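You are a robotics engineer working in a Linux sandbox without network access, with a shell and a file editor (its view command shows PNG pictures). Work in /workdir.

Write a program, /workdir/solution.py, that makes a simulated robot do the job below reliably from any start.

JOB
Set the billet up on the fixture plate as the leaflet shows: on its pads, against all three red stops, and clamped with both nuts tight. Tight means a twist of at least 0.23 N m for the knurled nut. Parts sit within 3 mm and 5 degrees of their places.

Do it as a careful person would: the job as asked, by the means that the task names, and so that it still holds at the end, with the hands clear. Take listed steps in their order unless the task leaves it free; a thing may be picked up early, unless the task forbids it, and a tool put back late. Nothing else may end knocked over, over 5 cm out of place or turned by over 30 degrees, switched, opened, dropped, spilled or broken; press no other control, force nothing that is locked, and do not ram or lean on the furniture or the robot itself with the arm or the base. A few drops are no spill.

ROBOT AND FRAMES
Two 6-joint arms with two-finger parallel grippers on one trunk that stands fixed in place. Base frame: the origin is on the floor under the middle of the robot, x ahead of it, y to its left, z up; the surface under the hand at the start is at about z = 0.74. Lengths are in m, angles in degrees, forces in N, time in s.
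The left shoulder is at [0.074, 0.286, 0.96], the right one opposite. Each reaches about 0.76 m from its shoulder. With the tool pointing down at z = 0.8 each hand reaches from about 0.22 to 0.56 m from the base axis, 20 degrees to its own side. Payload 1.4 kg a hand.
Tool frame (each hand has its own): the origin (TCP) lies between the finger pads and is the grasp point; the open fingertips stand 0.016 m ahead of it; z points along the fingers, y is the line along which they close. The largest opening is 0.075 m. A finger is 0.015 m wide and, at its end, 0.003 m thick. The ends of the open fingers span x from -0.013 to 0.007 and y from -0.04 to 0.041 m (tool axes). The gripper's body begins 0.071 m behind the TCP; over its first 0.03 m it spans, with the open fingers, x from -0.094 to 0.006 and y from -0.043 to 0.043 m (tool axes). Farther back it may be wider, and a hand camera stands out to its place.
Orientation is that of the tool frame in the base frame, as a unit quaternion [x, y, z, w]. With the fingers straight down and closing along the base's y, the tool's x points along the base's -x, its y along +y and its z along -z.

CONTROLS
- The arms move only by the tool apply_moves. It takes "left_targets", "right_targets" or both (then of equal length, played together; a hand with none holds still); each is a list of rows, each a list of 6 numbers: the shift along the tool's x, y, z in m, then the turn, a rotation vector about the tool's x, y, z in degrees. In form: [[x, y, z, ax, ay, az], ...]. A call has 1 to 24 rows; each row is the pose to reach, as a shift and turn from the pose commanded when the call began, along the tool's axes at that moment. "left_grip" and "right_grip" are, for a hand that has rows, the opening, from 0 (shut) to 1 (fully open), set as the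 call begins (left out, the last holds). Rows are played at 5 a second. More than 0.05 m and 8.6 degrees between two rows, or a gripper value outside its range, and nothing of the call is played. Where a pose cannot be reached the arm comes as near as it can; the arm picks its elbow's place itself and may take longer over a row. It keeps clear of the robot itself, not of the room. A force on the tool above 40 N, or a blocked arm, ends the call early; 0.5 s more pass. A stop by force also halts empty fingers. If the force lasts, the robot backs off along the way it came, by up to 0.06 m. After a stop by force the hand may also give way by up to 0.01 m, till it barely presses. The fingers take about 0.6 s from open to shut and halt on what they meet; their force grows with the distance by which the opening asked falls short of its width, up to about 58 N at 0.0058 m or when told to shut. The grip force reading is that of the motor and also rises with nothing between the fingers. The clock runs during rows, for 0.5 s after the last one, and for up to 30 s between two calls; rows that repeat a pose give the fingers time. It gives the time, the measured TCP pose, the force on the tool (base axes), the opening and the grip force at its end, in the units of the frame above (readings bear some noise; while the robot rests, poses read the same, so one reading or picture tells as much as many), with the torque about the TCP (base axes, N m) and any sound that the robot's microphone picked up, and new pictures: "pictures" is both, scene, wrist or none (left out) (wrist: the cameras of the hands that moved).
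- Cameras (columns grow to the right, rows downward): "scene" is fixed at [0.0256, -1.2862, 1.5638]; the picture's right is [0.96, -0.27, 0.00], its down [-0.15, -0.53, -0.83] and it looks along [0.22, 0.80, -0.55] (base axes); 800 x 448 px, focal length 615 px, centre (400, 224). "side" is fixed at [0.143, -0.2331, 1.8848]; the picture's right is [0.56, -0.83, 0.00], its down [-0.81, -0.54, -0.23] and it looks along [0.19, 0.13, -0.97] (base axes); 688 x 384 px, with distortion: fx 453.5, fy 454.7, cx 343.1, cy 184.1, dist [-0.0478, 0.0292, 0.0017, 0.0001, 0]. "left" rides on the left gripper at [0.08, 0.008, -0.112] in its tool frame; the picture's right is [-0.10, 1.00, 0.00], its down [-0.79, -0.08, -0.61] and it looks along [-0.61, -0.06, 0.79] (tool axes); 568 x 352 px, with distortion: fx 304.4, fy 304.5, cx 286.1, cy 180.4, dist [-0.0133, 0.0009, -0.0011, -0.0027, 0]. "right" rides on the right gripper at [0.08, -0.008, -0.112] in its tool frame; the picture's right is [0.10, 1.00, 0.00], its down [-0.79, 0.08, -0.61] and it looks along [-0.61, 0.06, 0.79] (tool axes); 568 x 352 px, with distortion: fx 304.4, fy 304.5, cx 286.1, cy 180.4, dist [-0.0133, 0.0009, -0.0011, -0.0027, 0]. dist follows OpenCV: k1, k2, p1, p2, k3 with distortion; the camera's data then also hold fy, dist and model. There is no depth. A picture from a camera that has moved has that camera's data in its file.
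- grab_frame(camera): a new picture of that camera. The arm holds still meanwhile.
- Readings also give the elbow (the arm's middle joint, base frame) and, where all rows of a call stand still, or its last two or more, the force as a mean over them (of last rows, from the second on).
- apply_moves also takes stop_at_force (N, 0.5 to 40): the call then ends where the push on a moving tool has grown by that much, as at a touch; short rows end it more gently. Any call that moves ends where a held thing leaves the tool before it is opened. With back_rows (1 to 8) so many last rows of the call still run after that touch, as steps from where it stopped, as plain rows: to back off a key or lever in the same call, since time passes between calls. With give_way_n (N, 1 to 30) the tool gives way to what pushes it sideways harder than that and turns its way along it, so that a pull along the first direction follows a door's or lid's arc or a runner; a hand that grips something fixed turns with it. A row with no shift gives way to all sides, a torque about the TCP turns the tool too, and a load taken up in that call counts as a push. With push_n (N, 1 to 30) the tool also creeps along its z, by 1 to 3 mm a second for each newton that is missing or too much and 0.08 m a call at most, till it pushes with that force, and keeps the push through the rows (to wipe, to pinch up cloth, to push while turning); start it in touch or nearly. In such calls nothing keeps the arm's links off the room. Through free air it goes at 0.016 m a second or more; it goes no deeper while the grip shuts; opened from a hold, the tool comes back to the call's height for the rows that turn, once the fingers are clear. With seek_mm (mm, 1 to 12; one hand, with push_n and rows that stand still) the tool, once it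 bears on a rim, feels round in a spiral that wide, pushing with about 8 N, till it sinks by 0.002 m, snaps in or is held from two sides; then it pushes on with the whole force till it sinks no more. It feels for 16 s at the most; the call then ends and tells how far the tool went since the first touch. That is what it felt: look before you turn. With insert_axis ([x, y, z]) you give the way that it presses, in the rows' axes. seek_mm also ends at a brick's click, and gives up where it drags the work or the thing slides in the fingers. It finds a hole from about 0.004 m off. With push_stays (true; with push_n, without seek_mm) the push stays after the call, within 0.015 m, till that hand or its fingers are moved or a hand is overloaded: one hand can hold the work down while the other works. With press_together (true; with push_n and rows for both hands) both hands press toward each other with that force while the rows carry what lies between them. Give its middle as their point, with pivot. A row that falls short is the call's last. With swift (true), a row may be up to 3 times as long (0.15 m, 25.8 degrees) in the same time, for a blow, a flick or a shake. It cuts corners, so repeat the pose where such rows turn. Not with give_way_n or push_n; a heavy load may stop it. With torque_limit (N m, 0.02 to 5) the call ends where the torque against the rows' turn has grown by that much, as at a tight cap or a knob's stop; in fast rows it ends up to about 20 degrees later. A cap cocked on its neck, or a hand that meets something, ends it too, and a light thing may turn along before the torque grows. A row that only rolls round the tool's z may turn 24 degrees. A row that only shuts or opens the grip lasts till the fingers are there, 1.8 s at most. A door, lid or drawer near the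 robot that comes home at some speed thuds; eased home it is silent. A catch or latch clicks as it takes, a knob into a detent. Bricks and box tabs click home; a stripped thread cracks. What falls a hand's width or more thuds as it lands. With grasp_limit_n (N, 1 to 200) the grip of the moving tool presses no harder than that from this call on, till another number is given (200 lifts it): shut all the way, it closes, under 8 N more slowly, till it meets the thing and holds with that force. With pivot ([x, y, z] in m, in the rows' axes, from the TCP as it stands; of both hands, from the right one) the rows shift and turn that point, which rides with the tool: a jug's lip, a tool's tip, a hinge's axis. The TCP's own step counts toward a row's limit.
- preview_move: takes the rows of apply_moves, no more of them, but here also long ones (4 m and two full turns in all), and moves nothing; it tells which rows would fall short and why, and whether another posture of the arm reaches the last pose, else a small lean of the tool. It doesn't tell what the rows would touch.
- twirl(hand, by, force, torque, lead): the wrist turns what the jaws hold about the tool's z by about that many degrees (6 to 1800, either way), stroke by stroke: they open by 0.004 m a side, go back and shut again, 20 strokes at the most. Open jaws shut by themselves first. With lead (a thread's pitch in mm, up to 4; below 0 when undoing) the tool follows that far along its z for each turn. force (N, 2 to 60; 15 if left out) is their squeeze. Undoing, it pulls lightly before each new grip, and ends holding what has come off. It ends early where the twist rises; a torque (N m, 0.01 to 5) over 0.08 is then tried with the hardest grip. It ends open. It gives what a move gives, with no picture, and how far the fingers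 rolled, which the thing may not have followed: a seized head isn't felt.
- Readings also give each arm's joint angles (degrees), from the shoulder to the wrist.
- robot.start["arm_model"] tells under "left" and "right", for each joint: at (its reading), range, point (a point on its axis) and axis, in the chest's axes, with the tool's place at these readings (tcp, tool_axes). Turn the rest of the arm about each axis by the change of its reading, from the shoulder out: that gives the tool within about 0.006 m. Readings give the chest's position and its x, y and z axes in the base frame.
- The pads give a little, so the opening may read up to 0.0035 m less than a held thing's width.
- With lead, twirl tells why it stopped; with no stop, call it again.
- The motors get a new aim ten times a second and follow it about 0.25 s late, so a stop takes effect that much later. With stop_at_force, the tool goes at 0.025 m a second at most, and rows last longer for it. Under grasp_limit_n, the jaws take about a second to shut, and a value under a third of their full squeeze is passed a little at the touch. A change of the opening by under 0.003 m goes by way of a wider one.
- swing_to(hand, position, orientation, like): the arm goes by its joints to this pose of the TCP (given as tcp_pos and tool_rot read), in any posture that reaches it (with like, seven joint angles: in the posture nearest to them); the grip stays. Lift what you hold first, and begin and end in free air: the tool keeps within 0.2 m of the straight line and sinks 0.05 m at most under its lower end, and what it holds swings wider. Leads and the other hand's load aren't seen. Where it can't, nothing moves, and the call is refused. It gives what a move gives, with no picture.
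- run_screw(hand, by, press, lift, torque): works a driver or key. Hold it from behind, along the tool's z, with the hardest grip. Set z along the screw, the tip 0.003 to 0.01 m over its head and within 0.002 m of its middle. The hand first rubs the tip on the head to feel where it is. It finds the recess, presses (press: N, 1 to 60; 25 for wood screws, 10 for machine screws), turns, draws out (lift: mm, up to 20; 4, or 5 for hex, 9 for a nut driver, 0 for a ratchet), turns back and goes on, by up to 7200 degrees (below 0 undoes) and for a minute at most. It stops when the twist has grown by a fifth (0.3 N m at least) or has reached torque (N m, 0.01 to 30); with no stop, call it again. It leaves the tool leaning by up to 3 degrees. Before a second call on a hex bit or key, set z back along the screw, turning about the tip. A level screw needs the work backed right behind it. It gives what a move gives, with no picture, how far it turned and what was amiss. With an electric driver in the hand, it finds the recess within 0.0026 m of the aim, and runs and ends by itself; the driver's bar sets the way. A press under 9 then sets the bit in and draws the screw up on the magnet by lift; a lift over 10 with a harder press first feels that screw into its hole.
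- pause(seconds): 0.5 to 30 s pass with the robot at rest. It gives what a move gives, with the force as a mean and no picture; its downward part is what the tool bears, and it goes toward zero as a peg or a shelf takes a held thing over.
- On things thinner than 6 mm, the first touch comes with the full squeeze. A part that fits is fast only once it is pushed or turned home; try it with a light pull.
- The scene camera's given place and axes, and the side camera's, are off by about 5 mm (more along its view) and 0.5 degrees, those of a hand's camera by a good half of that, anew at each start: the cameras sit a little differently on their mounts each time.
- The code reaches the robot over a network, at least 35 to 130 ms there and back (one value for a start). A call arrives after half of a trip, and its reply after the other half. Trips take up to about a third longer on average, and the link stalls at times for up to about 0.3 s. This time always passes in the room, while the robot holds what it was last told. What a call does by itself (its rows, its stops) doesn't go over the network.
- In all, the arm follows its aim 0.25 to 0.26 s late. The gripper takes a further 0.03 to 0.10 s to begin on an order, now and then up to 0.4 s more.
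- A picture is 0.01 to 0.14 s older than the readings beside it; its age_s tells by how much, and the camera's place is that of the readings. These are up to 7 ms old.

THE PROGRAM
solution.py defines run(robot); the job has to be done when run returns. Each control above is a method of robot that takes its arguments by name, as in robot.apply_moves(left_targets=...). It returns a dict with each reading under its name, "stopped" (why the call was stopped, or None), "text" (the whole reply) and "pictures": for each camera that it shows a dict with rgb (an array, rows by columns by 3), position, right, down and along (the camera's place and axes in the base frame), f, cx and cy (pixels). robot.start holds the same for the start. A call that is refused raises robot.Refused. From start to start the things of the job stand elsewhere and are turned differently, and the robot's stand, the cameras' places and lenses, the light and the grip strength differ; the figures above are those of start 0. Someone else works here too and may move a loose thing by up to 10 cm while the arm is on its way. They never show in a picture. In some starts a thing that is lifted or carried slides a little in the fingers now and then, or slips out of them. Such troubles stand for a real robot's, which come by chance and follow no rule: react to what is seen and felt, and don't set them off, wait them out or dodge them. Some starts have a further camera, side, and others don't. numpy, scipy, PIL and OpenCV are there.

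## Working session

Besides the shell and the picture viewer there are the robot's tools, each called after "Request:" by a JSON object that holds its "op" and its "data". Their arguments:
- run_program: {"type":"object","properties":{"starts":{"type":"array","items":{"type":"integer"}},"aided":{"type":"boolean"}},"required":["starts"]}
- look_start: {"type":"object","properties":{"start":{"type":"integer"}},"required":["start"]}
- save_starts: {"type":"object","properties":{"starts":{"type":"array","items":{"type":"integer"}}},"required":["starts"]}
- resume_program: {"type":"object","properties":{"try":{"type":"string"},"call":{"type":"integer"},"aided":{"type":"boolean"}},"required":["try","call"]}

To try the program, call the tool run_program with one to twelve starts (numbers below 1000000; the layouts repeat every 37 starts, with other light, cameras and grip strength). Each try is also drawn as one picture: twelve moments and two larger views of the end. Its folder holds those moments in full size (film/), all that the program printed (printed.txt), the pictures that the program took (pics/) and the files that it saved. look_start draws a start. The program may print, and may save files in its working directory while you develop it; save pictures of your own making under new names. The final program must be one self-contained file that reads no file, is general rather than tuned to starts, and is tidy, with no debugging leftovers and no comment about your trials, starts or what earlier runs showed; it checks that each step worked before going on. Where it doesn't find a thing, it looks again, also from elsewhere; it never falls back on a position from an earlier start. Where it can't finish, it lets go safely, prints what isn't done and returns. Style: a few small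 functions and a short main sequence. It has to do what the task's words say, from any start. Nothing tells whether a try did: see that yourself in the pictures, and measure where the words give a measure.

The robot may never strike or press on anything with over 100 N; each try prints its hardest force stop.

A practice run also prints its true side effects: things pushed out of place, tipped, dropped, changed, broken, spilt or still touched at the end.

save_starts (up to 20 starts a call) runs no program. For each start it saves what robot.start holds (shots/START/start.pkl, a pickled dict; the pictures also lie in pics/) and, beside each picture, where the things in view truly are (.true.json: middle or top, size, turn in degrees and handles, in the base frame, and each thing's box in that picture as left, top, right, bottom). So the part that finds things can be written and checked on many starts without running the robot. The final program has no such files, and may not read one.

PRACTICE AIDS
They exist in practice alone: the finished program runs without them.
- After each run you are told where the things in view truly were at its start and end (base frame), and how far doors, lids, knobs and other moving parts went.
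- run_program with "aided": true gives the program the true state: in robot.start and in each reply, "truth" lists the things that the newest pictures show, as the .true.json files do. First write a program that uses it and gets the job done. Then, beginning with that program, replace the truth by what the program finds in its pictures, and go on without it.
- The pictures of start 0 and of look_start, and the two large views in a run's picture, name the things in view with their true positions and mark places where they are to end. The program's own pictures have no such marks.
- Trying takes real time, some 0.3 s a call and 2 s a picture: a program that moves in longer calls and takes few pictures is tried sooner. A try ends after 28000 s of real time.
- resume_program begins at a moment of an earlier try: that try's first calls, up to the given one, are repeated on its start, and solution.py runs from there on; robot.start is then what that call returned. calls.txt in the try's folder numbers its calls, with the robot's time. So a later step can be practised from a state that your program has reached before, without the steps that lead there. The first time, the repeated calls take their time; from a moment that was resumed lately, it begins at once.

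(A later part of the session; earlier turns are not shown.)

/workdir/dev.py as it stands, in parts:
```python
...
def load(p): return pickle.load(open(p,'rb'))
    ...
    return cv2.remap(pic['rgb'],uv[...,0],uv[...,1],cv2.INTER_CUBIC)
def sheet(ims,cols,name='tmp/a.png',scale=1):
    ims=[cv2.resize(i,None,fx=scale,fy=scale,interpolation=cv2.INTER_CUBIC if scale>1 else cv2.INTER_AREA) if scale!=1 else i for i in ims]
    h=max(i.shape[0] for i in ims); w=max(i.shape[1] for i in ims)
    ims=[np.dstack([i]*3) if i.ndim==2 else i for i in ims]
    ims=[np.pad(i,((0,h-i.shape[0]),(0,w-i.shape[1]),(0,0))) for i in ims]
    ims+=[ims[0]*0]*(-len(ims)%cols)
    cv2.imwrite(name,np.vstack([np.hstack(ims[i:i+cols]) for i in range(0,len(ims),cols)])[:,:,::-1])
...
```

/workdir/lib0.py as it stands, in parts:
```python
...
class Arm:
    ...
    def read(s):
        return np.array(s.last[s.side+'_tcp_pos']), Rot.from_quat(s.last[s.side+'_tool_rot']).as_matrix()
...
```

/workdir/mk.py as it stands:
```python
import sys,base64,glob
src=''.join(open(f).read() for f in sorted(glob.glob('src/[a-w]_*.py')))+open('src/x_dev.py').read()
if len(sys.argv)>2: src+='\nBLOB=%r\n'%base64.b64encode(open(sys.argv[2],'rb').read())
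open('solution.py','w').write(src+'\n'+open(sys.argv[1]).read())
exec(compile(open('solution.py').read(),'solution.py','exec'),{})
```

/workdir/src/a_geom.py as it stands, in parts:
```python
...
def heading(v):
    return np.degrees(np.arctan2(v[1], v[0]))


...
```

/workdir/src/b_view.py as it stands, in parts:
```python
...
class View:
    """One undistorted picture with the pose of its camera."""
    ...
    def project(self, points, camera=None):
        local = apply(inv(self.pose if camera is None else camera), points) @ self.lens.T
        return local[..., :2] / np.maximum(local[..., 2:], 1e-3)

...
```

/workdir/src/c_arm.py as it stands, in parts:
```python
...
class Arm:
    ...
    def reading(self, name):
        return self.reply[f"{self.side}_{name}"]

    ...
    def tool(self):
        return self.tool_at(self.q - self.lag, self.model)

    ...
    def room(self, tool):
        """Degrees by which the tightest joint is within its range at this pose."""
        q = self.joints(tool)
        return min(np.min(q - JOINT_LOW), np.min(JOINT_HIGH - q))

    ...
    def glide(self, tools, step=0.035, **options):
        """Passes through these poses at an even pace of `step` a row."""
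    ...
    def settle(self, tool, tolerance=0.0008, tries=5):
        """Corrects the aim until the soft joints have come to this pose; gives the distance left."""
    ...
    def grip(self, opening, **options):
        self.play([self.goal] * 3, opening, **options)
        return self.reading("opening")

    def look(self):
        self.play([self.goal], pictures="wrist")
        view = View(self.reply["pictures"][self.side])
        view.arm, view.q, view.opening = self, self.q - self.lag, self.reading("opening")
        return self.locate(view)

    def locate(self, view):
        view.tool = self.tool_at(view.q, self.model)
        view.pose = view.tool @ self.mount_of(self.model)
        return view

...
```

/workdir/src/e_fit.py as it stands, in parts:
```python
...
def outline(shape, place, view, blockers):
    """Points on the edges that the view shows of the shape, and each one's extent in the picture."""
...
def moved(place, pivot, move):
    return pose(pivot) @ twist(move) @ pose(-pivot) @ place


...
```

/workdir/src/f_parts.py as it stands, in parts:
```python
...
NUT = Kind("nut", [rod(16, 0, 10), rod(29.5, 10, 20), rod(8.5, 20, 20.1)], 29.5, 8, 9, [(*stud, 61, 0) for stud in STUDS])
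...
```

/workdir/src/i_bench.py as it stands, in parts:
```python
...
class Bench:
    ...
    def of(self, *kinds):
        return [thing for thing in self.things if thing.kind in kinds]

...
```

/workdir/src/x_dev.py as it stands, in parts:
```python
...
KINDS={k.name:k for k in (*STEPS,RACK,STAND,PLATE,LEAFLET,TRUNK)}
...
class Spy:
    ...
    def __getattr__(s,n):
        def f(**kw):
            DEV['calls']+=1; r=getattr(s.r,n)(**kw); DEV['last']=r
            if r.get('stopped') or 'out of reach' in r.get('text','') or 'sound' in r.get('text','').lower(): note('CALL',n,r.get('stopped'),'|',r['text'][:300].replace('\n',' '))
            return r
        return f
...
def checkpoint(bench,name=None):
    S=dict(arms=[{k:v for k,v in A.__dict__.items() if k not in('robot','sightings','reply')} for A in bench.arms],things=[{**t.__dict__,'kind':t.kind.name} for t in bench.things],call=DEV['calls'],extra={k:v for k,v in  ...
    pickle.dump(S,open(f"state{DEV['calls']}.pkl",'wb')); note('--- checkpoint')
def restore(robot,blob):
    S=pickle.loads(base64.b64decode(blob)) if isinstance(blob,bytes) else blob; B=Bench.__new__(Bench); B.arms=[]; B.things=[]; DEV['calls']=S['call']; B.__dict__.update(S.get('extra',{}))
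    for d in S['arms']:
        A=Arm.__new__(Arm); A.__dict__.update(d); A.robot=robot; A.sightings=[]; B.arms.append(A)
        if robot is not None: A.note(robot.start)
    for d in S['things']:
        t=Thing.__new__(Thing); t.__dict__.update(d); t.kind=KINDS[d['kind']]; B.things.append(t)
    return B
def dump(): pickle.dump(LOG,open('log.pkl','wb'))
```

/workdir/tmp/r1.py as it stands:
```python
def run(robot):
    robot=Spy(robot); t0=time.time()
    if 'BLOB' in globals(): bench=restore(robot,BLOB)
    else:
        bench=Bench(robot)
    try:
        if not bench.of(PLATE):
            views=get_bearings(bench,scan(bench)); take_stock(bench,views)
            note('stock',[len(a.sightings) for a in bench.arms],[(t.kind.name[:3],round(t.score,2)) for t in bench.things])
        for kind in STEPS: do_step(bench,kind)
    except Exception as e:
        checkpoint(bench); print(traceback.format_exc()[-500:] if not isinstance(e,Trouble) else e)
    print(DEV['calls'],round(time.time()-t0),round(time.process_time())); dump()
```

```bash
cd /workdir && cat runs/018_start13/notes.txt | cut -c1-170; grep -n -A32 "plan billet" runs/018_start4/notes.txt | cut -c1-170 | head -14; tail -14 runs/018_start4/notes.txt | cut -c1-200
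```

```text
94 stock [14, 13] [('tru', 0.0), ('pla', 0.0), ('lea', 0.86), ('rac', 1.72), ('was', 1.02), ('bil', 1.28), ('str', 1.39), ('str', 1.37), ('nut', 1.43), ('nut', 1.22), ('s
94 --- checkpoint
94 plan pad left (0, 0) 0.4
100 recognise [(1.57, array([-2.7, -1.2, -1.5])), (0.46, array([ 6.8, -2.5, -5.1]))]
107 at grasp 1.78 [-0.4  0.  -1.7]
111 gripped 0.015 [-1.1 -0.6 -1.8]
117 line up 34 [-1.9 -1.1 -1.6] 1.12 [ 2.2 -0.2  1.4]
123 insert (0, 0) 0.8 [-0.4  0.2  2.7] [-0. -0.  3.]
129 check 40 1.84 [-0.1  0.2 -0.   0.   0.   0. ]
129 --- checkpoint
129 plan pad left (5, 0) 0.8
136 recognise [(1.68, array([ 2.1, -2.2, -2.2])), (0.56, array([-0.6,  5.3, -4.8]))]
142 at grasp 1.83 [-0.5  0.1 -2.3]
144 gripped 0.015 [-0.1  0.5 -0.4]
150 line up 31 [-2.8 -1.4 -2.2] 1.38 [-0.8 -0.4 -0.5]
156 insert (0, 0) 1.2 [ 0.  -0.5 -0.6] [-0.  2.  1.]
159 check 36 1.86 [-0.2  0.3 -0.   0.   0.   0. ]
159 --- checkpoint
159 plan pad left (5, 0) 1.4
167 recognise [(1.5, array([-1.2, -1.7, -0.5])), (0.38, array([  6.1, -13.9,  -5.1])), (0.13, array([  6.3, -14. ,  -5.5]))]
175 at grasp 1.64 [ 0.1 -0.8 -1.5]
179 gripped 0.015 [0.  1.3 1.1]
185 line up 52 [-1.5 -0.7 -2.8] 1.2 [ 0.3 -0.2  0.2]
191 insert (0, 0) 1.1 [-1.5  0.4  2.6] [ 3. -3.  2.]
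197 check 51 2.1 [ 0.   0.2 -0.   0.   0.   0. ]
197 --- checkpoint
197 plan stop left (0, 0) 0.3
204 recognise [(1.41, array([ 1.7, -2.7, -3.3])), (0.23, array([ 12.2,  -1.3, -14.3]))]
210 at grasp 1.98 [-0.3  0.4 -2.6]
212 gripped 0.0151 [ 0.5  1.  -0.5]
218 line up 49 [-1.9  0.6 -3.8] 1.56 [-1.8 -0.2 -1.1]
224 insert (0, 0) 3.5 [ 0.7 -1.7  4.7] [0. 0. 0.]
228 check 52 2.29 [-0.6  0.5 -0.   0.   0.   0. ]
228 --- checkpoint
228 plan stop right (0, 0) 0.4
236 recognise [(1.45, array([-1.3,  2.3,  0.2])), (0.22, array([ 11.6,  11.2, -15. ])), (0.16, array([-21.5,   9.2, -15. ]))]
240 at grasp 1.9 [-0.5  0.1 -0.1]
241 gripped 0.015 [ 0.5 -0.2  0.3]
247 line up 53 [-1.2  1.2 -0.5] 1.53 [-1.9  0.4 -1.2]
253 insert (0, 0) 1.9 [0.6 1.8 3.3] [0. 0. 1.]
259 check 53 2.08 [-0.5 -0.6 -0.   0.   0.   0. ]
259 --- checkpoint
259 plan stop left (-5, 0) 0.6
264 recognise [(2.09, array([ 1.3, -1.3,  0.2])), (0.19, array([ 12.6,  -0.2, -14.1]))]
268 at grasp 2.16 [-0.  -0.5 -0.5]
269 gripped 0.015 [ 1.  -0.2  0.1]
275 line up 31 [-1.3 -0.2 -2. ] 1.35 [-0.6 -0.4 -0.4]
278 insert (0, 0) 0.5 [-0.   0.3 -0.4] [-1.  0.  3.]
281 check 39 2.1 [ 0.3  0.7 -0.   0.   0.   0. ]
281 --- checkpoint
281 plan billet right (20, 0) 2.6
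287 recognise [(0.72, array([3.8, 1.8, 0.1]))]
292 at grasp 1.19 [-4.1 -1.  -0.6]
296 gripped 0.0558 [ 0.1 -0.5  0.8]
302 line up 11 [-1.1  1.2  0.8] 1.48 [-0.7  0.2 -0.5]
307 billet low [-3.9 -5.1  0.7] [ 0.  0. -4.]
308 billet [2.1 1.1 1.3] [-4. -4. -2.]
309 billet [2.3 1.4 0.4] [-2. -3.  6.]
310 billet [ 1.1  1.7 -1.6] [ 0. -0.  4.]
313 check 0 0.94 [ 1.1  0.7  0.   0.   0.  -0.2]
313 --- checkpoint
313 plan heel pillar left (0, 0) 0.7
318 recognise [(1.13, array([-1.1, -0.8,  0.9])), (0.05, array([ 10.4, -11.3, -18.5]))]
324 at grasp 1.2 [-0.  -0.6  0.7]
325 gripped 0.0194 [ 0.2  0.5 -0.9]
331 line up 18 [-0.8 -0.9 -2.4] 1.18 [-0.  -0.3 -0. ]
337 insert (0, 0) 1.2 [ 3.4 -0.2 13.4] [-0.  1.  8.]
339 line up 18 [-1.2 -0.9 -2.3] 1.14 [-0.  -0.1 -0. ]
345 insert (0, 0) 1.7 [-0.2 -0.7  0.8] [-1. -0.  3.]
351 check 18 1.5 [0.  0.3 0.  0.  0.  0. ]
351 --- checkpoint
351 plan heel pillar left (15, 0) 1.1
359 recognise [(0.87, array([-1.3, -3.3, -0.8])), (0.05, array([-17.8,  10.3, -18.4]))]
365 at grasp 1.08 [-0.3  1.3 -1.8]
369 gripped 0.0192 [-0.2  0.3 -0.4]
376 line up 18 [-3.6 -1.3 -1.6] 0.77 [0.3 0.3 0.2]
382 insert (0, 0) 5.3 [ 0.9 -2.3 13.2] [-4.  4.  3.]
384 line up 16 [-3.3 -1.2 -1.7] 1.11 [0.1 0.  0. ]
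390 insert (0, 0) 1.8 [0.  0.7 1.6] [ 0. -0. -0.]
396 check 12 1.62 [ 0.2 -0.4  0.   0.   0.   0. ]
396 --- checkpoint
396 plan strap right (0, 0) 0.7
402 recognise [(1.34, array([-0.1,  1.8,  1. ]))]
406 at grasp 1.5 [-0.3  0.3  0.6]
410 gripped 0.0257 [ 0.5  0.5 -0.2]
416 line up 34 [ 0.  -0.1 -0. ] 1.31 [0.9 0.1 0.7]
422 insert (0, 0) 1.0 [ 0.9 -0.2  0.9] [-1.  0. -0.]
428 check 36 1.48 [ 0.8 -0.7  0.   0.   0.  -0.1]
428 --- checkpoint
428 plan strap right (10, 180) 0.7
433 recognise [(1.38, array([0.7, 1.1, 0.6]))]
439 at grasp 1.65 [-0.   0.4  0.2]
443 gripped 0.0257 [-2.9 -1.6 -0.9]
448 line up 19 [-0.9  1.3  1. ] 1.23 [ 1.4 -0.1  0.9]
451 insert (0, 0) 0.6 [0.7 2.  0.1] [-2. -2. -0.]
457 check 20 1.37 [-1.2 -0.2  0.   0.   0.   0.6]
457 --- checkpoint
457 plan washer right (15, 0) 1.2
462 recognise [(1.5, array([ 2.5,  1.2, -1.6]))]
466 at grasp 1.74 [-0.1  0.1 -1.5]
468 gripped 0.023 [ 0.6  0.6 -0.6]
475 line up 35 [-1.1  0.7 -0.3] 1.17 [-2.3  0.9 -1.6]
481 insert (0, 0) 0.9 [2.5 1.9 5.6] [0. 0. 0.]
487 check 32 1.48 [-0.9 -0.3 -0.   0.   0.   0. ]
487 --- checkpoint
487 plan washer right (15, 0) 1.2
491 recognise [(1.44, array([ 0.7,  1.4, -1.5]))]
499 at grasp 1.67 [ 0.   0.6 -1.2]
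503 gripped 0.0231 [0.4 0.8 0.6]
509 line up 14 [-1.4  1.2  0.8] 1.11 [1.2 0.3 0.8]
515 insert (0, 0) 1.7 [-0.1  0.7  2. ] [-1. -2.  0.]
521 check 18 1.6 [-0.4 -1.3 -0.   0.   0.   0. ]
521 --- checkpoint
521 plan nut right (5, 0) 0.4
525 recognise [(1.86, array([ 1.4,  2.3, -1.6]))]
532 at grasp 1.97 [-0.1  0.1 -0.6]
533 gripped 0.0292 [-0.  -0.4  0.3]
538 line up 35 [-1.   0.9 -0.1] 1.67 [ 1.3 -0.   0.9]
542 insert (0, 0) 0.6 [0.8 0.9 5.2] [ 1. -1.  6.]
542 --- checkpoint
55:303 plan billet left (30, 0) 4.4
56-307 recognise [(0.55, array([-5.8,  4.4,  0.3]))]
57-314 at grasp 0.87 [-2.1  1.3  0.1]
58-318 gripped 0.0554 [ 1.7 -1.4  1.8]
59-325 line up 0 [0. 0. 0.] 0.73 [-1.4 -1.5 -0.9]
60-332 billet low [-4.1 -6.4  3.2] [-2.  0. -2.]
61-333 billet [-0.  -0.9  4. ] [-4. -1. -0.]
62-334 billet [-0.  -1.9  1.9] [-5. -0.  6.]
63-335 billet [-0.8 -3.9  2. ] [-2.  1.  7.]
64-338 check 11 1.23 [ 3.3 -0.8 -0.   0.   0.  -0.8]
65-338 --- checkpoint
66-338 plan heel pillar left (0, 0) 0.8
67-344 recognise [(1.5, array([ 2.7, -2.2,  0.4])), (0.08, array([ 15.3,  -0.7, -18.3]))]
68-348 at grasp 1.3 [-0.2 -0.2 -0.1]
404 --- checkpoint
404 plan strap right (0, 0) 1.5
410 recognise [(1.57, array([3.3, 1.6, 0.3]))]
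414 at grasp 1.7 [ 0.8  0.  -0.5]
418 gripped 0.0256 [ 0.4  1.1 -0.5]
424 line up 35 [ 0.   0.8 -0.4] 1.56 [-0.3  0.2 -0.3]
430 insert (0, 0) 2.2 [-0.1  0.4  0.5] [1. 1. 1.]
433 check 40 1.72 [0.4 0.5 0.  0.  0.  0.4]
433 --- checkpoint
433 plan strap right (15, 180) 1.6
437 recognise [(0.49, array([1.7, 2.1, 0.3]))]
441 at grasp 0.66 [-0.1 -0.1  0. ]
442 gripped 0.0 [-0.2  0.6 -0.8]
442 --- checkpoint
```

```bash
cd /workdir
cat > lg.py <<'E'
import sys,time,pickle,glob
for f in sorted(glob.glob('src/[a-w]_*.py'))+['src/x_dev.py']: exec(open(f).read())
from dev import load,sheet,overlay
def note(*a,**k): print(*a)
np.set_printoptions(precision=2,suppress=True,linewidth=220)
def views(run,B=None):
    L=load(f'runs/{run}/log.pkl'); V={}
    for l in L:
        if 'view' in l:
            d=l['view']; rgb=cv2.imdecode(d['png'],1); K=d['lens']; p=d['pose']
            v=View(dict(rgb=rgb,f=K[0,0],fy=K[1,1],cx=K[0,2],cy=K[1,2],right=p[:3,0],down=p[:3,1],along=p[:3,2],position=p[:3,3]))
            v.tool,v.q,v.opening,v.side,v.truth=d['tool'],d['q'],d['opening'],d['side'],l['truth']; V[l['call']]=v
            if B: v.arm=B.arms[v.side=='left']; v.arm.locate(v)
    return V,[l for l in L if 'line' in l]
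def state(run,call):
    ns=sorted(int(f.split('state')[-1][:-4]) for f in glob.glob(f'runs/{run}/state*.pkl'))
    return restore(None,load(f'runs/{run}/state{max([n for n in ns if n<=call],default=ns[0])}.pkl'))
def pics(run,a,b,cols=3,scale=1,name='tmp/a.png'):
    V,N=views(run); ims=[]
    for c,v in V.items():
        if a<=c<=b:
            im=(255*(v.rgb/255)**.8).astype(np.uint8)
            for n in N:
                if n['call']==c and 'place' in n:
                    for u,w in v.project(outline(KINDS[n['kind']].shape,n['place'],v,[])[0][::2]): cv2.circle(im,(round(u),round(w)),0,(0,255,255),-1)
            cv2.putText(im,str(c),(4,16),0,.6,(255,255,0),2); ims.append(im)
    sheet(ims,cols,name,scale)
E
echo "from lg import *
pics('018_start4',303,338)" | python -
```

```text
(no output)
```

View /workdir/tmp/a.png

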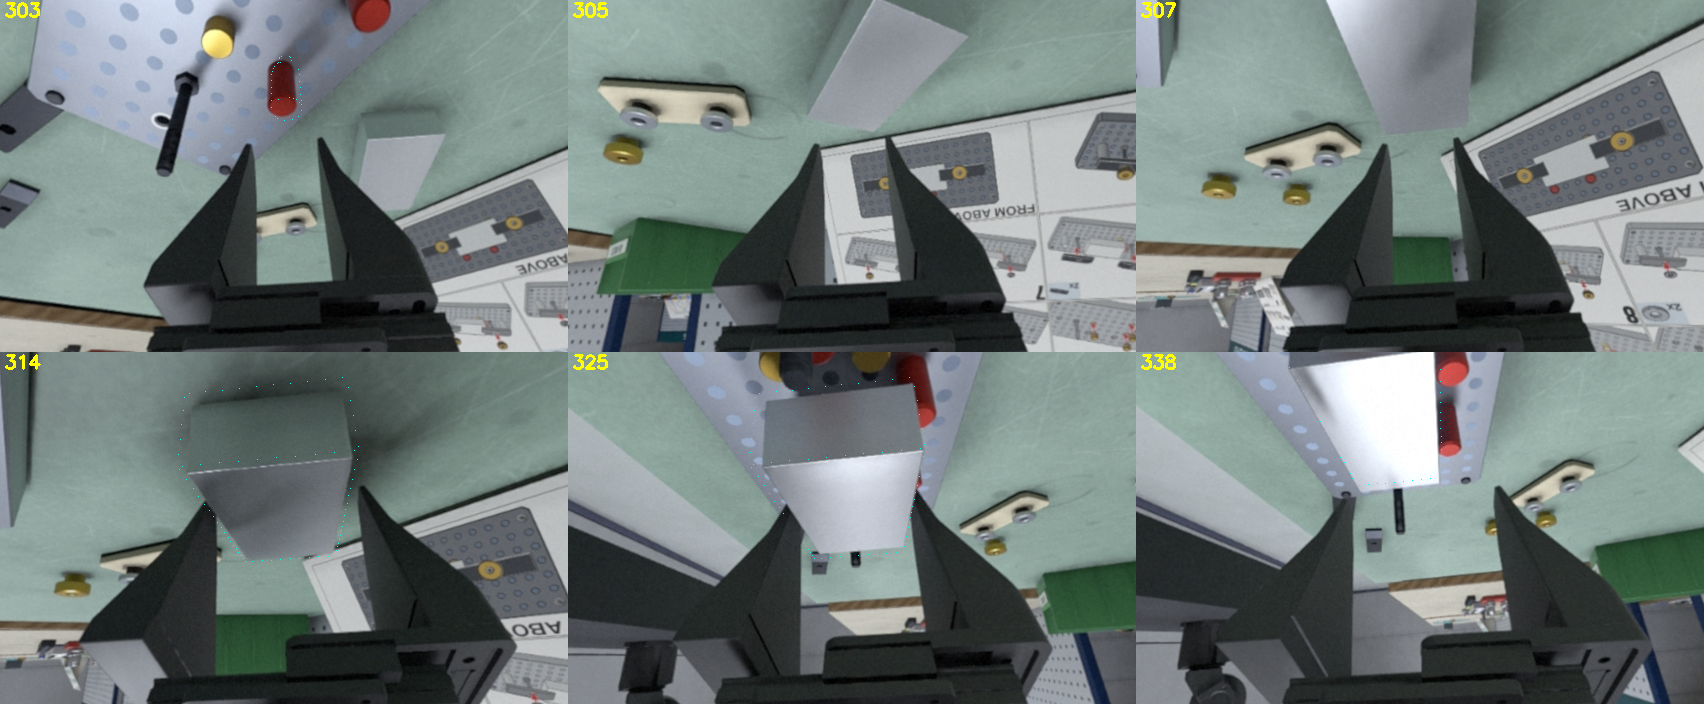

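```bash
cd /workdir && cat > tmp/n1.py <<'E'
def nut_truth(arm):
    arm.look(); t=min([t for t in arm.reply['truth'] if t['name']=='knurled nut'],key=lambda t:np.linalg.norm(np.array(t['centre'])-arm.tool[:3,3]))
    return t['centre'],t['yaw'],t['tilt'],t['foot_top_z']
def run(robot):
    robot=Spy(robot); bench=restore(robot,BLOB); arm=bench.arms[0]
    nut=min(bench.of(NUT),key=lambda t:np.linalg.norm(t.centre-arm.tool[:3,3]))
    axis=nut.place[:3,3]
    def about(tool,a,dz=0): return moved(tool,axis,np.r_[0,0,dz,0,0,a])
    print(arm.q, nut_truth(arm), (arm.tool-arm.target)[:3,3])
    base=arm.target
    rooms=[(a,round(arm.room(about(base,a)))) for a in range(-180,181,30)]; print(rooms)
    def stroke(a,b,dz):
        ok=arm.glide([about(base,x,dz) for x in np.linspace(a,b,12)[1:]])
        print(a,b,ok,np.round((arm.tool-base)[:3,3]*1000,1),arm.reading('contact_force'),arm.reading('ft_torque'),round(heading((arm.tool[:3,:3]@base[:3,:3].T)[:,0]),1),end=' ')
    stroke(0,-70,0); print(nut_truth(arm))
    for k in range(6):
        arm.grip(NUT.width+.01)
        stroke(-70,70,.004); print()
        arm.settle(about(base,70,.004),.001,2)
        arm.grip(0,grasp_limit_n=25)
        stroke(70,-70,.002); print(nut_truth(arm))
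    dump()
E
python mk.py tmp/n1.py runs/018_start13/state542.pkl
```

```text
(no output)
```

Request:
{"op": "resume_program", "data": {"try": "018_start13", "call": 542, "aided": true}}

```text
start 13: the program ran to its end; ended at 975 s after 41 calls; force stops 0; side effects: fx nut1 is still touched; picture: runs/019_start13/film.png
truly, at the start (base frame, m): rest pad middle [0.454, 0.408, 0.753], turned -140.0 degrees; rest pad middle [0.484, 0.217, 0.753], turned 93.0 degrees; rest pad middle [0.487, 0.109, 0.753], turned 128.0 degrees; stop pin middle [0.285, 0.357, 0.762], turned -40.0 degrees; stop pin middle [0.236, 0.05, 0.762], turned 60.0 degrees; stop pin middle [0.498, 0.421, 0.762], turned -14.0 degrees; heel pillar middle [0.499, 0.175, 0.769], turned 72.0 degrees; heel pillar middle [0.256, 0.2, 0.769], turned -118.0 degrees; flat billet middle [0.523, 0.008, 0.755], turned 55.0 degrees; strap clamp middle [0.351, -0.412, 0.746], turned -4.0 degrees; clamp washer middle [0.593, -0.268, 0.76], turned -88.0 degrees; strap clamp middle [0.296, -0.22, 0.746], turned -169.0 degrees; clamp washer middle [0.595, -0.324, 0.76], turned -88.0 degrees; knurled nut middle [0.532, -0.093, 0.75], turned -154.0 degrees; knurled nut middle [0.553, -0.203, 0.75], turned -40.0 degrees; locator rack middle [0.39, 0.29, 0.75], turned -90.0 degrees
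truly, at the end (base frame, m): rest pad middle [0.37, -0.04, 0.765], turned 116.0 degrees; rest pad middle [0.39, 0.04, 0.765], turned 33.0 degrees; rest pad middle [0.35, 0.04, 0.765], turned 53.0 degrees; stop pin middle [0.37, 0.061, 0.774], turned -146.0 degrees; stop pin middle [0.41, -0.04, 0.774], turned 75.0 degrees; stop pin middle [0.411, 0.02, 0.774], turned -62.0 degrees; heel pillar middle [0.37, -0.12, 0.78], turned 11.0 degrees; heel pillar middle [0.37, 0.12, 0.78], turned -44.0 degrees; flat billet middle [0.375, 0.001, 0.793], turned 89.0 degrees; strap clamp middle [0.37, 0.086, 0.814], turned 90.0 degrees; clamp washer middle [0.37, 0.079, 0.823], turned -29.0 degrees; strap clamp middle [0.369, -0.084, 0.814], turned -90.0 degrees; clamp washer middle [0.37, -0.08, 0.823], turned -43.0 degrees; knurled nut middle [0.532, -0.093, 0.75], turned -154.0 degrees; knurled nut middle [0.37, -0.08, 0.839], turned 165.0 degrees; locator rack middle [0.39, 0.29, 0.75], turned -90.0 degrees
[35.8577 32.3782 90.4597 51.034  -2.3318 -4.5522] ([0.37, -0.08, 0.842], -9.0, 0, [0.832, 0.852]) [0.0006 0.0008 0.0089]
[(-180, -59), (-150, -27), (-120, 4), (-90, 34), (-60, 36), (-30, 37), (0, 37), (30, 37), (60, 36), (90, 23), (120, -8), (150, -40), (180, -59)]
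0 -70 True [ 1.1 -0.3  8.4] [0.0, -2.6, 3.0] [0.18, -0.08, 0.04] -69.2 ([0.37, -0.08, 0.842], -78.0, 0, [0.832, 0.852])
-70 70 True [-0.8 -1.3  2.4] [0.6, 0.8, -0.1] [-0.02, -0.02, 0.0] 69.0 
70 -70 True [ 0.2 -0.9  3.4] [0.6, -0.1, -0.6] [-0.08, 0.02, 0.12] -68.3 ([0.37, -0.08, 0.842], 144.0, 0, [0.832, 0.852])
-70 70 True [-1.7 -0.7  4.6] [-0.2, 0.1, -0.1] [0.03, -0.01, -0.01] 70.2 
70 -70 True [-0.3  0.2  3.6] [0.2, -1.2, 0.8] [-0.03, -0.05, 0.07] -68.1 ([0.37, -0.08, 0.841], 12.0, 0, [0.831, 0.851])
-70 70 True [-1.1 -0.8  5.4] [2.4, 0.5, 0.3] [-0.04, 0.0, -0.05] 70.4 
70 -70 True [0.3 0.1 3. ] [-0.1, -1.3, 1.7] [0.3, -0.12, 0.06] -68.6 ([0.37, -0.08, 0.841], -130.0, 0, [0.831, 0.851])
-70 70 True [-2.9 -2.2  2.1] [1.9, 1.4, 0.0] [-0.01, 0.0, -0.09] 69.6 
70 -70 True [ 1.1 -1.2  5.1] [-1.5, -0.8, 0.1] [-0.04, -0.02, 0.06] -68.7 ([0.37, -0.08, 0.84], 87.0, 0, [0.83, 0.85])
-70 70 True [ 1.4 -2.   6.2] [-0.2, 0.3, -0.3] [0.01, 0.0, -0.03] 70.0 
70 -70 True [ 2.  -1.4  3. ] [-1.6, -1.7, 0.4] [0.08, -0.12, 0.06] -68.8 ([0.37, -0.08, 0.84], -54.0, 0, [0.83, 0.85])
-70 70 True [-0.5 -0.1  5.1] [1.5, 1.2, 0.2] [-0.01, 0.0, -0.08] 69.5 
70 -70 True [ 1.1 -1.5  4.5] [1.6, 0.2, 0.6] [0.14, -0.05, 0.05] -68.6 ([0.37, -0.08, 0.839], 165.0, 0, [0.829, 0.849])
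```

```bash
cd /workdir && python - <<'E'
s=open('tmp/n1.py').read()
i=s.index("    stroke(0,-70,0)")
s=s[:i]+'''    stroke(0,-100,0); print(nut_truth(arm))
    z=.003
    for k in range(14):
        arm.grip(NUT.width+.01)
        arm.glide([about(base,x,z+.002) for x in np.linspace(-100,90,12)[1:]])
        arm.settle(about(base,90,z+.003),.0012,2)
        arm.grip(0,grasp_limit_n=25 if k<12 else 58)
        if k==7: checkpoint(bench)
        stroke(90,-100,z); print(nut_truth(arm)[:2],[(t['centre'],t['yaw']) for t in arm.reply['truth'] if t['name']=='strap clamp' and t['centre'][1]<0])
        z=max(z-.00066,-.003)
    dump()
'''
open('tmp/n1.py','w').write(s)
E
python mk.py tmp/n1.py runs/018_start13/state542.pkl
```

```text
(no output)
```

Request:
{"op": "resume_program", "data": {"try": "018_start13", "call": 542, "aided": true}}

```text
start 13: the program ran to its end; ended at 1163 s after 119 calls; force stops 0; side effects: none; picture: runs/020_start13/film.png
truly, at the start (base frame, m): rest pad middle [0.454, 0.408, 0.753], turned -140.0 degrees; rest pad middle [0.484, 0.217, 0.753], turned 93.0 degrees; rest pad middle [0.487, 0.109, 0.753], turned 128.0 degrees; stop pin middle [0.285, 0.357, 0.762], turned -40.0 degrees; stop pin middle [0.236, 0.05, 0.762], turned 60.0 degrees; stop pin middle [0.498, 0.421, 0.762], turned -14.0 degrees; heel pillar middle [0.499, 0.175, 0.769], turned 72.0 degrees; heel pillar middle [0.256, 0.2, 0.769], turned -118.0 degrees; flat billet middle [0.523, 0.008, 0.755], turned 55.0 degrees; strap clamp middle [0.351, -0.412, 0.746], turned -4.0 degrees; clamp washer middle [0.593, -0.268, 0.76], turned -88.0 degrees; strap clamp middle [0.296, -0.22, 0.746], turned -169.0 degrees; clamp washer middle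 [0.595, -0.324, 0.76], turned -88.0 degrees; knurled nut middle [0.532, -0.093, 0.75], turned -154.0 degrees; knurled nut middle [0.553, -0.203, 0.75], turned -40.0 degrees; locator rack middle [0.39, 0.29, 0.75], turned -90.0 degrees
truly, at the end (base frame, m): rest pad middle [0.35, 0.04, 0.764], turned 53.0 degrees; stop pin middle [0.37, 0.061, 0.774], turned -146.0 degrees; stop pin middle [0.41, -0.04, 0.774], turned 75.0 degrees; stop pin middle [0.411, 0.02, 0.774], turned -62.0 degrees; heel pillar middle [0.37, -0.12, 0.779], turned 11.0 degrees; heel pillar middle [0.37, 0.12, 0.78], turned -44.0 degrees; flat billet middle [0.375, 0.001, 0.793], turned 89.0 degrees; strap clamp middle [0.37, 0.086, 0.814], turned 90.0 degrees; clamp washer middle [0.37, 0.079, 0.823], turned -29.0 degrees; strap clamp middle [0.369, -0.084, 0.814], turned -90.0 degrees; clamp washer middle [0.369, -0.08, 0.822], turned -43.0 degrees; knurled nut middle [0.532, -0.093, 0.75], turned -154.0 degrees; knurled nut middle [0.37, -0.08, 0.835], turned -122.0 degrees; locator rack middle [0.39, 0.29, 0.75], turned -90.0 degrees; washer stand middle [0.592, -0.296, 0.751], turned -89.0 degrees; leaflet middle [0.75, 0.132, 0.873], turned -91.0 degrees
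[35.8577 32.3782 90.4597 51.034  -2.3318 -4.5522] ([0.37, -0.08, 0.842], -9.0, 0, [0.832, 0.852]) [0.0006 0.0008 0.0089]
[(-180, -59), (-150, -27), (-120, 4), (-90, 34), (-60, 36), (-30, 37), (0, 37), (30, 37), (60, 36), (90, 23), (120, -8), (150, -40), (180, -59)]
0 -100 True [ 0.4 -0.9  8.2] [-0.4, -2.2, 3.9] [0.06, -0.03, 0.04] -98.9 ([0.37, -0.08, 0.842], -108.0, 0, [0.832, 0.852])
90 -100 True [ 0.7 -1.5  5.6] [1.2, 0.0, 1.9] [0.01, 0.13, 0.1] -98.7 ([0.37, -0.08, 0.841], 60.0) [([0.369, -0.084, 0.814], -90.0)]
90 -100 True [ 0.3 -0.9  6.2] [1.8, -0.3, 3.1] [-0.02, 0.07, 0.1] -98.9 ([0.37, -0.08, 0.841], -127.0) [([0.369, -0.084, 0.814], -90.0)]
90 -100 True [ 0.4 -1.5  4.6] [-3.3, -2.6, -0.2] [0.11, -0.11, 0.03] -98.5 ([0.37, -0.08, 0.84], 47.0) [([0.369, -0.084, 0.814], -90.0)]
90 -100 True [-0.  -0.5  3.1] [-2.7, -2.4, 0.2] [0.13, -0.13, 0.06] -98.9 ([0.37, -0.08, 0.839], -141.0) [([0.369, -0.084, 0.814], -90.0)]
90 -100 True [-0.1 -0.5  1.2] [-2.9, -1.6, -0.5] [0.09, -0.06, 0.08] -99.1 ([0.37, -0.08, 0.839], 29.0) [([0.369, -0.084, 0.814], -90.0)]
90 -100 True [ 1.4 -2.3  2.8] [1.9, 0.4, 1.8] [-0.05, -0.08, 0.05] -99.0 ([0.37, -0.08, 0.838], -161.0) [([0.369, -0.084, 0.814], -90.0)]
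90 -100 True [ 0.3 -0.9  1.5] [0.7, 0.1, 1.5] [-0.02, 0.1, 0.06] -98.9 ([0.37, -0.08, 0.837], 17.0) [([0.369, -0.084, 0.814], -90.0)]
90 -100 True [ 1.2 -2.2  2.4] [-1.4, -1.2, 1.3] [0.06, -0.09, 0.07] -99.1 ([0.37, -0.08, 0.837], -170.0) [([0.369, -0.084, 0.814], -90.0)]
90 -100 True [ 0.1 -0.4  0.3] [4.2, 1.3, 1.8] [-0.08, 0.15, 0.05] -98.5 ([0.37, -0.08, 0.836], 2.0) [([0.369, -0.084, 0.814], -90.0)]
90 -100 True [ 1.  -1.9 -1.9] [1.5, 0.5, 0.3] [0.07, -0.19, 0.07] -98.5 ([0.37, -0.08, 0.836], 171.0) [([0.369, -0.084, 0.814], -90.0)]
90 -100 True [ 0.9 -1.2 -0.5] [2.3, -0.1, 1.4] [0.0, 0.0, 0.1] -97.9 ([0.37, -0.08, 0.835], -17.0) [([0.369, -0.084, 0.814], -90.0)]
90 -100 True [ 0.4 -1.7 -1.1] [-1.0, -2.2, 0.6] [0.12, -0.05, 0.31] -97.7 ([0.37, -0.08, 0.835], -89.0) [([0.369, -0.084, 0.814], -90.0)]
90 -100 False [19.8  5.1  1. ] [-0.9, -1.2, 0.1] [0.0, -0.06, -0.06] -33.0 ([0.37, -0.08, 0.835], -122.0) [([0.369, -0.084, 0.814], -90.0)]
90 -100 False [10.8 18.1  2.9] [-0.1, 1.1, 0.2] [0.02, 0.0, -0.02] 20.3 ([0.37, -0.08, 0.835], -122.0) [([0.369, -0.084, 0.814], -90.0)]
```

```bash
cd /workdir && cat runs/020_start13/notes.txt; tail -22 runs/020_start13/calls.txt | cut -c1-330; ls runs/020_start13
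```

```text
610 --- checkpoint
653 CALL apply_moves stopped in row 23 (right hand): the held thing left the tool; the commanded pose is now the measured one | t: 1145.1 left_tcp_pos: [0.2685, 0.4563, 0.997] left_tool_rot: [-0.281, 0.954, 0.049, 0.088] left_contact_force: [0.5, -1.0, 1.0] left_ft_torque: [0.02, -0.03, 0.0] left_opening: 0.0362 left_grip_force: 0.1 left_joint angles: [-35.1, -3.4, 0.0, 103.2, 68.8, 92.1, -2.6] left_elbow: [0.064, 0.3032, 1.
660 CALL apply_moves stopped in row 14 (right hand): the held thing left the tool; the commanded pose is now the measured one | t: 1161.8 left_tcp_pos: [0.2686, 0.4563, 0.997] left_tool_rot: [-0.281, 0.954, 0.049, 0.088] left_contact_force: [-0.6, -0.6, -0.4] left_ft_torque: [0.04, -0.01, 0.02] left_opening: 0.0362 left_grip_force: 0.1 left_joint angles: [-35.1, -3.4, 0.0, 103.2, 68.8, 92.1, -2.6] left_elbow: [0.064, 0.3032,
640 1114.0 s apply_moves
641 1116.2 s apply_moves
642 1117.2 s apply_moves
643 1119.0 s apply_moves
644 1124.3 s apply_moves
645 1126.5 s apply_moves
646 1127.3 s apply_moves
647 1128.8 s apply_moves
648 1134.3 s apply_moves
649 1136.7 s apply_moves
650 1137.6 s apply_moves
651 1138.6 s apply_moves
652 1140.0 s apply_moves
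653 1145.1 s apply_moves
654 1145.9 s apply_moves
655 1147.3 s apply_moves
656 1152.7 s apply_moves
657 1156.1 s apply_moves
658 1157.1 s apply_moves
659 1158.5 s apply_moves
660 1161.8 s apply_moves
661 1162.6 s apply_moves
calls.txt
film
film.png
log.pkl
notes.txt
pics
printed.txt
solution.py
state610.pkl
```

View /workdir/runs/020_start13/film.png

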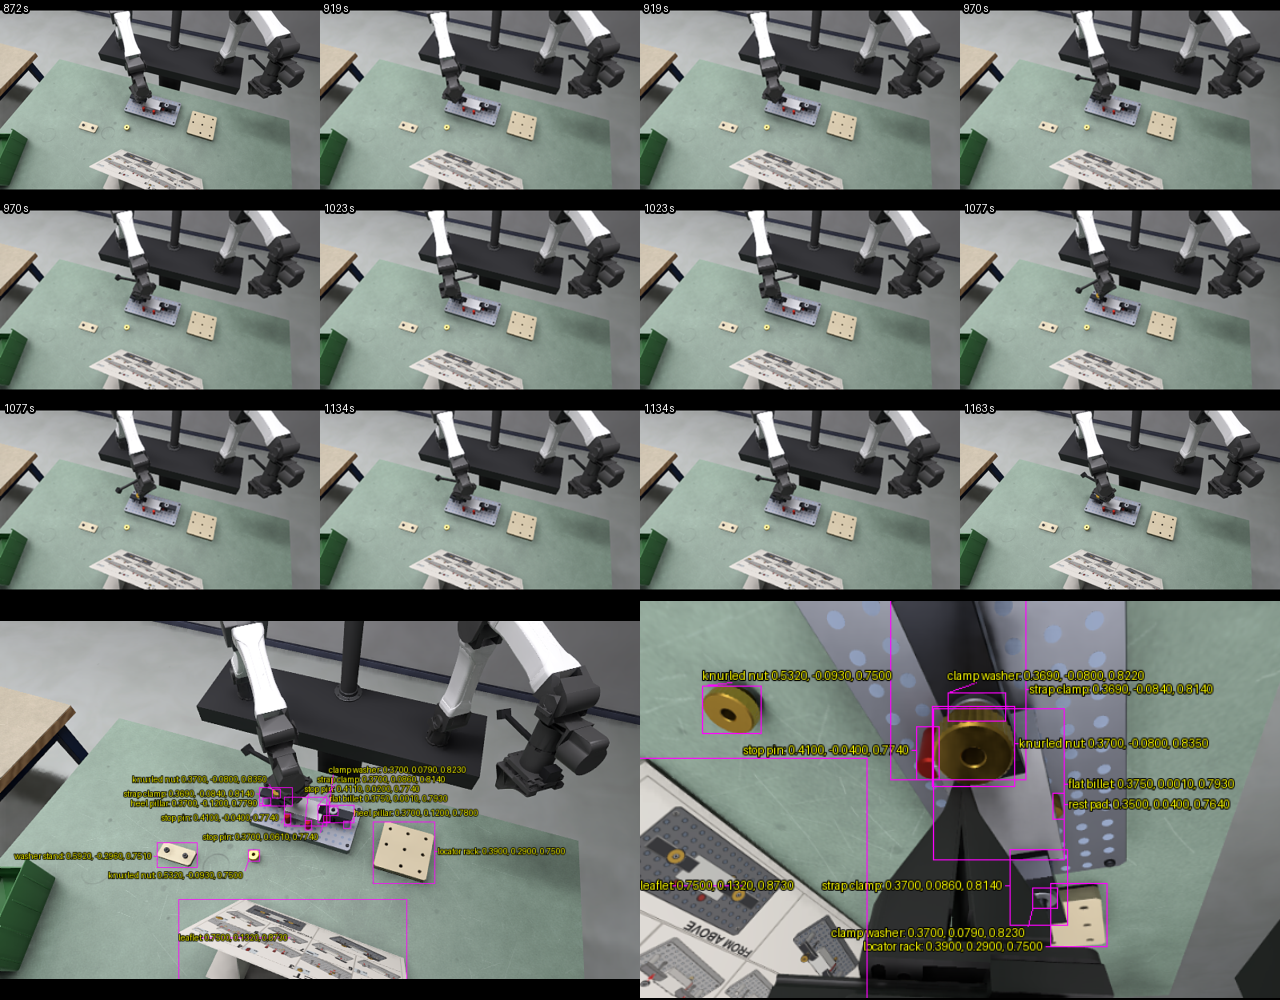

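```bash
cd /workdir && python - <<'E'
s=open('src/x_dev.py').read()
s=s.replace("""            if r.get('stopped') or 'out of reach' in r.get('text','') or 'sound' in r.get('text','').lower(): note('CALL',n,r.get('stopped'),'|',r['text'][:300].replace('\\n',' '))""",
"""            odd=[l for l in r.get('text','').split('\\n') if l.strip() and not l.startswith(('t:','left_','right_','chest','picture')) and 'pics/' not in l]
            if odd: note('CALL',' | '.join(odd)[:260])""")
open('src/x_dev.py','w').write(s)
E
cat > tmp/n2.py <<'E'
def nut_truth(arm):
    arm.look(); t=min([t for t in arm.reply['truth'] if t['name']=='knurled nut'],key=lambda t:np.linalg.norm(np.array(t['centre'])-arm.tool[:3,3]))
    return t['centre'][2],t['yaw']
def run(robot):
    robot=Spy(robot); bench=restore(robot,BLOB); arm=bench.arms[0]
    nut=min(bench.of(NUT),key=lambda t:np.linalg.norm(t.centre-arm.tool[:3,3]))
    axis=nut.place[:3,3]
    def about(tool,a,dz=0): return moved(tool,axis,np.r_[0,0,dz,0,0,a])
    base=about(arm.target,-90,-.001)
    for k in range(8):
        arm.grip(0,grasp_limit_n=200); g=arm.reading('grip_force'); t0=arm.reading('ft_torque')[2]
        ok=arm.glide([about(base,x,-.002) for x in np.linspace(90,-40,12)[1:]],torque_limit=.3 if k<7 else .45)
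        print(k,ok,g,np.round((arm.tool-base)[:3,3]*1000,1),arm.reading('contact_force'),t0,arm.reading('ft_torque'),round(90-heading((arm.tool[:3,:3]@base[:3,:3].T)[:,0]),1),arm.reply['stopped'],end=' ')
        a=heading((arm.tool[:3,:3]@base[:3,:3].T)[:,0])
        arm.grip(NUT.width+.012); print(nut_truth(arm))
        arm.glide([about(base,x,0) for x in np.linspace(a,90,12)[1:]])
        arm.settle(about(base,90,0),.0012,2)
    dump()
E
python mk.py tmp/n2.py runs/020_start13/state610.pkl
```

```text
(no output)
```

Request:
{"op": "resume_program", "data": {"try": "020_start13", "call": 610, "aided": true}}

```text
start 13: the program ran to its end; ended at 1146 s after 50 calls; force stops 0; side effects: none; picture: runs/021_start13/film.png
truly, at the start (base frame, m): rest pad middle [0.454, 0.408, 0.753], turned -140.0 degrees; rest pad middle [0.484, 0.217, 0.753], turned 93.0 degrees; rest pad middle [0.487, 0.109, 0.753], turned 128.0 degrees; stop pin middle [0.285, 0.357, 0.762], turned -40.0 degrees; stop pin middle [0.236, 0.05, 0.762], turned 60.0 degrees; stop pin middle [0.498, 0.421, 0.762], turned -14.0 degrees; heel pillar middle [0.499, 0.175, 0.769], turned 72.0 degrees; heel pillar middle [0.256, 0.2, 0.769], turned -118.0 degrees; flat billet middle [0.523, 0.008, 0.755], turned 55.0 degrees; strap clamp middle [0.351, -0.412, 0.746], turned -4.0 degrees; clamp washer middle [0.593, -0.268, 0.76], turned -88.0 degrees; strap clamp middle [0.296, -0.22, 0.746], turned -169.0 degrees; clamp washer middle [0.595, -0.324, 0.76], turned -88.0 degrees; knurled nut middle [0.532, -0.093, 0.75], turned -154.0 degrees; knurled nut middle [0.553, -0.203, 0.75], turned -40.0 degrees; locator rack middle [0.39, 0.29, 0.75], turned -90.0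 degrees
truly, at the end (base frame, m): rest pad middle [0.37, -0.04, 0.764], turned 116.0 degrees; stop pin middle [0.37, 0.061, 0.774], turned -146.0 degrees; stop pin middle [0.41, -0.04, 0.774], turned 75.0 degrees; stop pin middle [0.411, 0.02, 0.774], turned -62.0 degrees; heel pillar middle [0.37, -0.12, 0.78], turned 11.0 degrees; heel pillar middle [0.37, 0.12, 0.78], turned -44.0 degrees; flat billet middle [0.375, 0.001, 0.793], turned 89.0 degrees; strap clamp middle [0.37, 0.086, 0.814], turned 90.0 degrees; clamp washer middle [0.37, 0.079, 0.823], turned -29.0 degrees; strap clamp middle [0.369, -0.084, 0.814], turned -90.0 degrees; clamp washer middle [0.369, -0.08, 0.822], turned -43.0 degrees; knurled nut middle [0.532, -0.093, 0.75], turned -154.0 degrees; knurled nut middle [0.37, -0.08, 0.835], turned -86.0 degrees; locator rack middle [0.39, 0.29, 0.75], turned -90.0 degrees; washer stand middle [0.592, -0.296, 0.751], turned -89.0 degrees; leaflet middle [0.75, 0.132, 0.873], turned -91.0 degrees
0 True 53.1 [ 1.5 -0.8  2.3] [-2.9, -1.0, 0.2] 0.06 [0.02, -0.17, 0.06] 128.9 None (0.837, -112.0)
1 True 54.8 [ 0.8 -0.7  0.8] [0.6, -1.1, 0.3] 0.02 [0.19, -0.11, 0.05] 128.2 None (0.837, 118.0)
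2 True 54.7 [ 0.6 -0.9 -0.5] [1.1, 0.8, 0.4] 0.0 [-0.07, -0.15, 0.06] 129.3 None (0.836, -12.0)
3 True 55.0 [ 0.2 -0.4 -0.2] [-0.2, -1.7, 0.1] -0.02 [0.01, -0.1, 0.03] 128.5 None (0.836, -139.0)
4 True 55.3 [ 0.3 -0.4 -1.6] [-3.0, -2.0, 0.3] -0.04 [0.05, -0.28, 0.08] 128.5 None (0.835, 92.0)
5 True 55.6 [ 0.6 -0.4 -0.3] [1.0, -0.5, 0.8] -0.07 [0.19, -0.02, 0.15] 128.1 None (0.835, -34.0)
6 False 55.0 [-1.1  0.8 -0.5] [-0.1, 1.8, 0.7] 0.02 [0.05, -0.05, -0.12] 31.9 stopped in row 7 (right hand): the torque grew by the amount asked; the commanded pose is now the measured one (0.835, -67.0)
7 False 54.9 [-0.2 -1.2 -0.4] [0.5, 0.7, 0.7] 0.04 [0.0, 0.14, -0.08] 19.1 stopped in row 5 (right hand): the torque grew by the amount asked; the commanded pose is now the measured one (0.835, -86.0)
```

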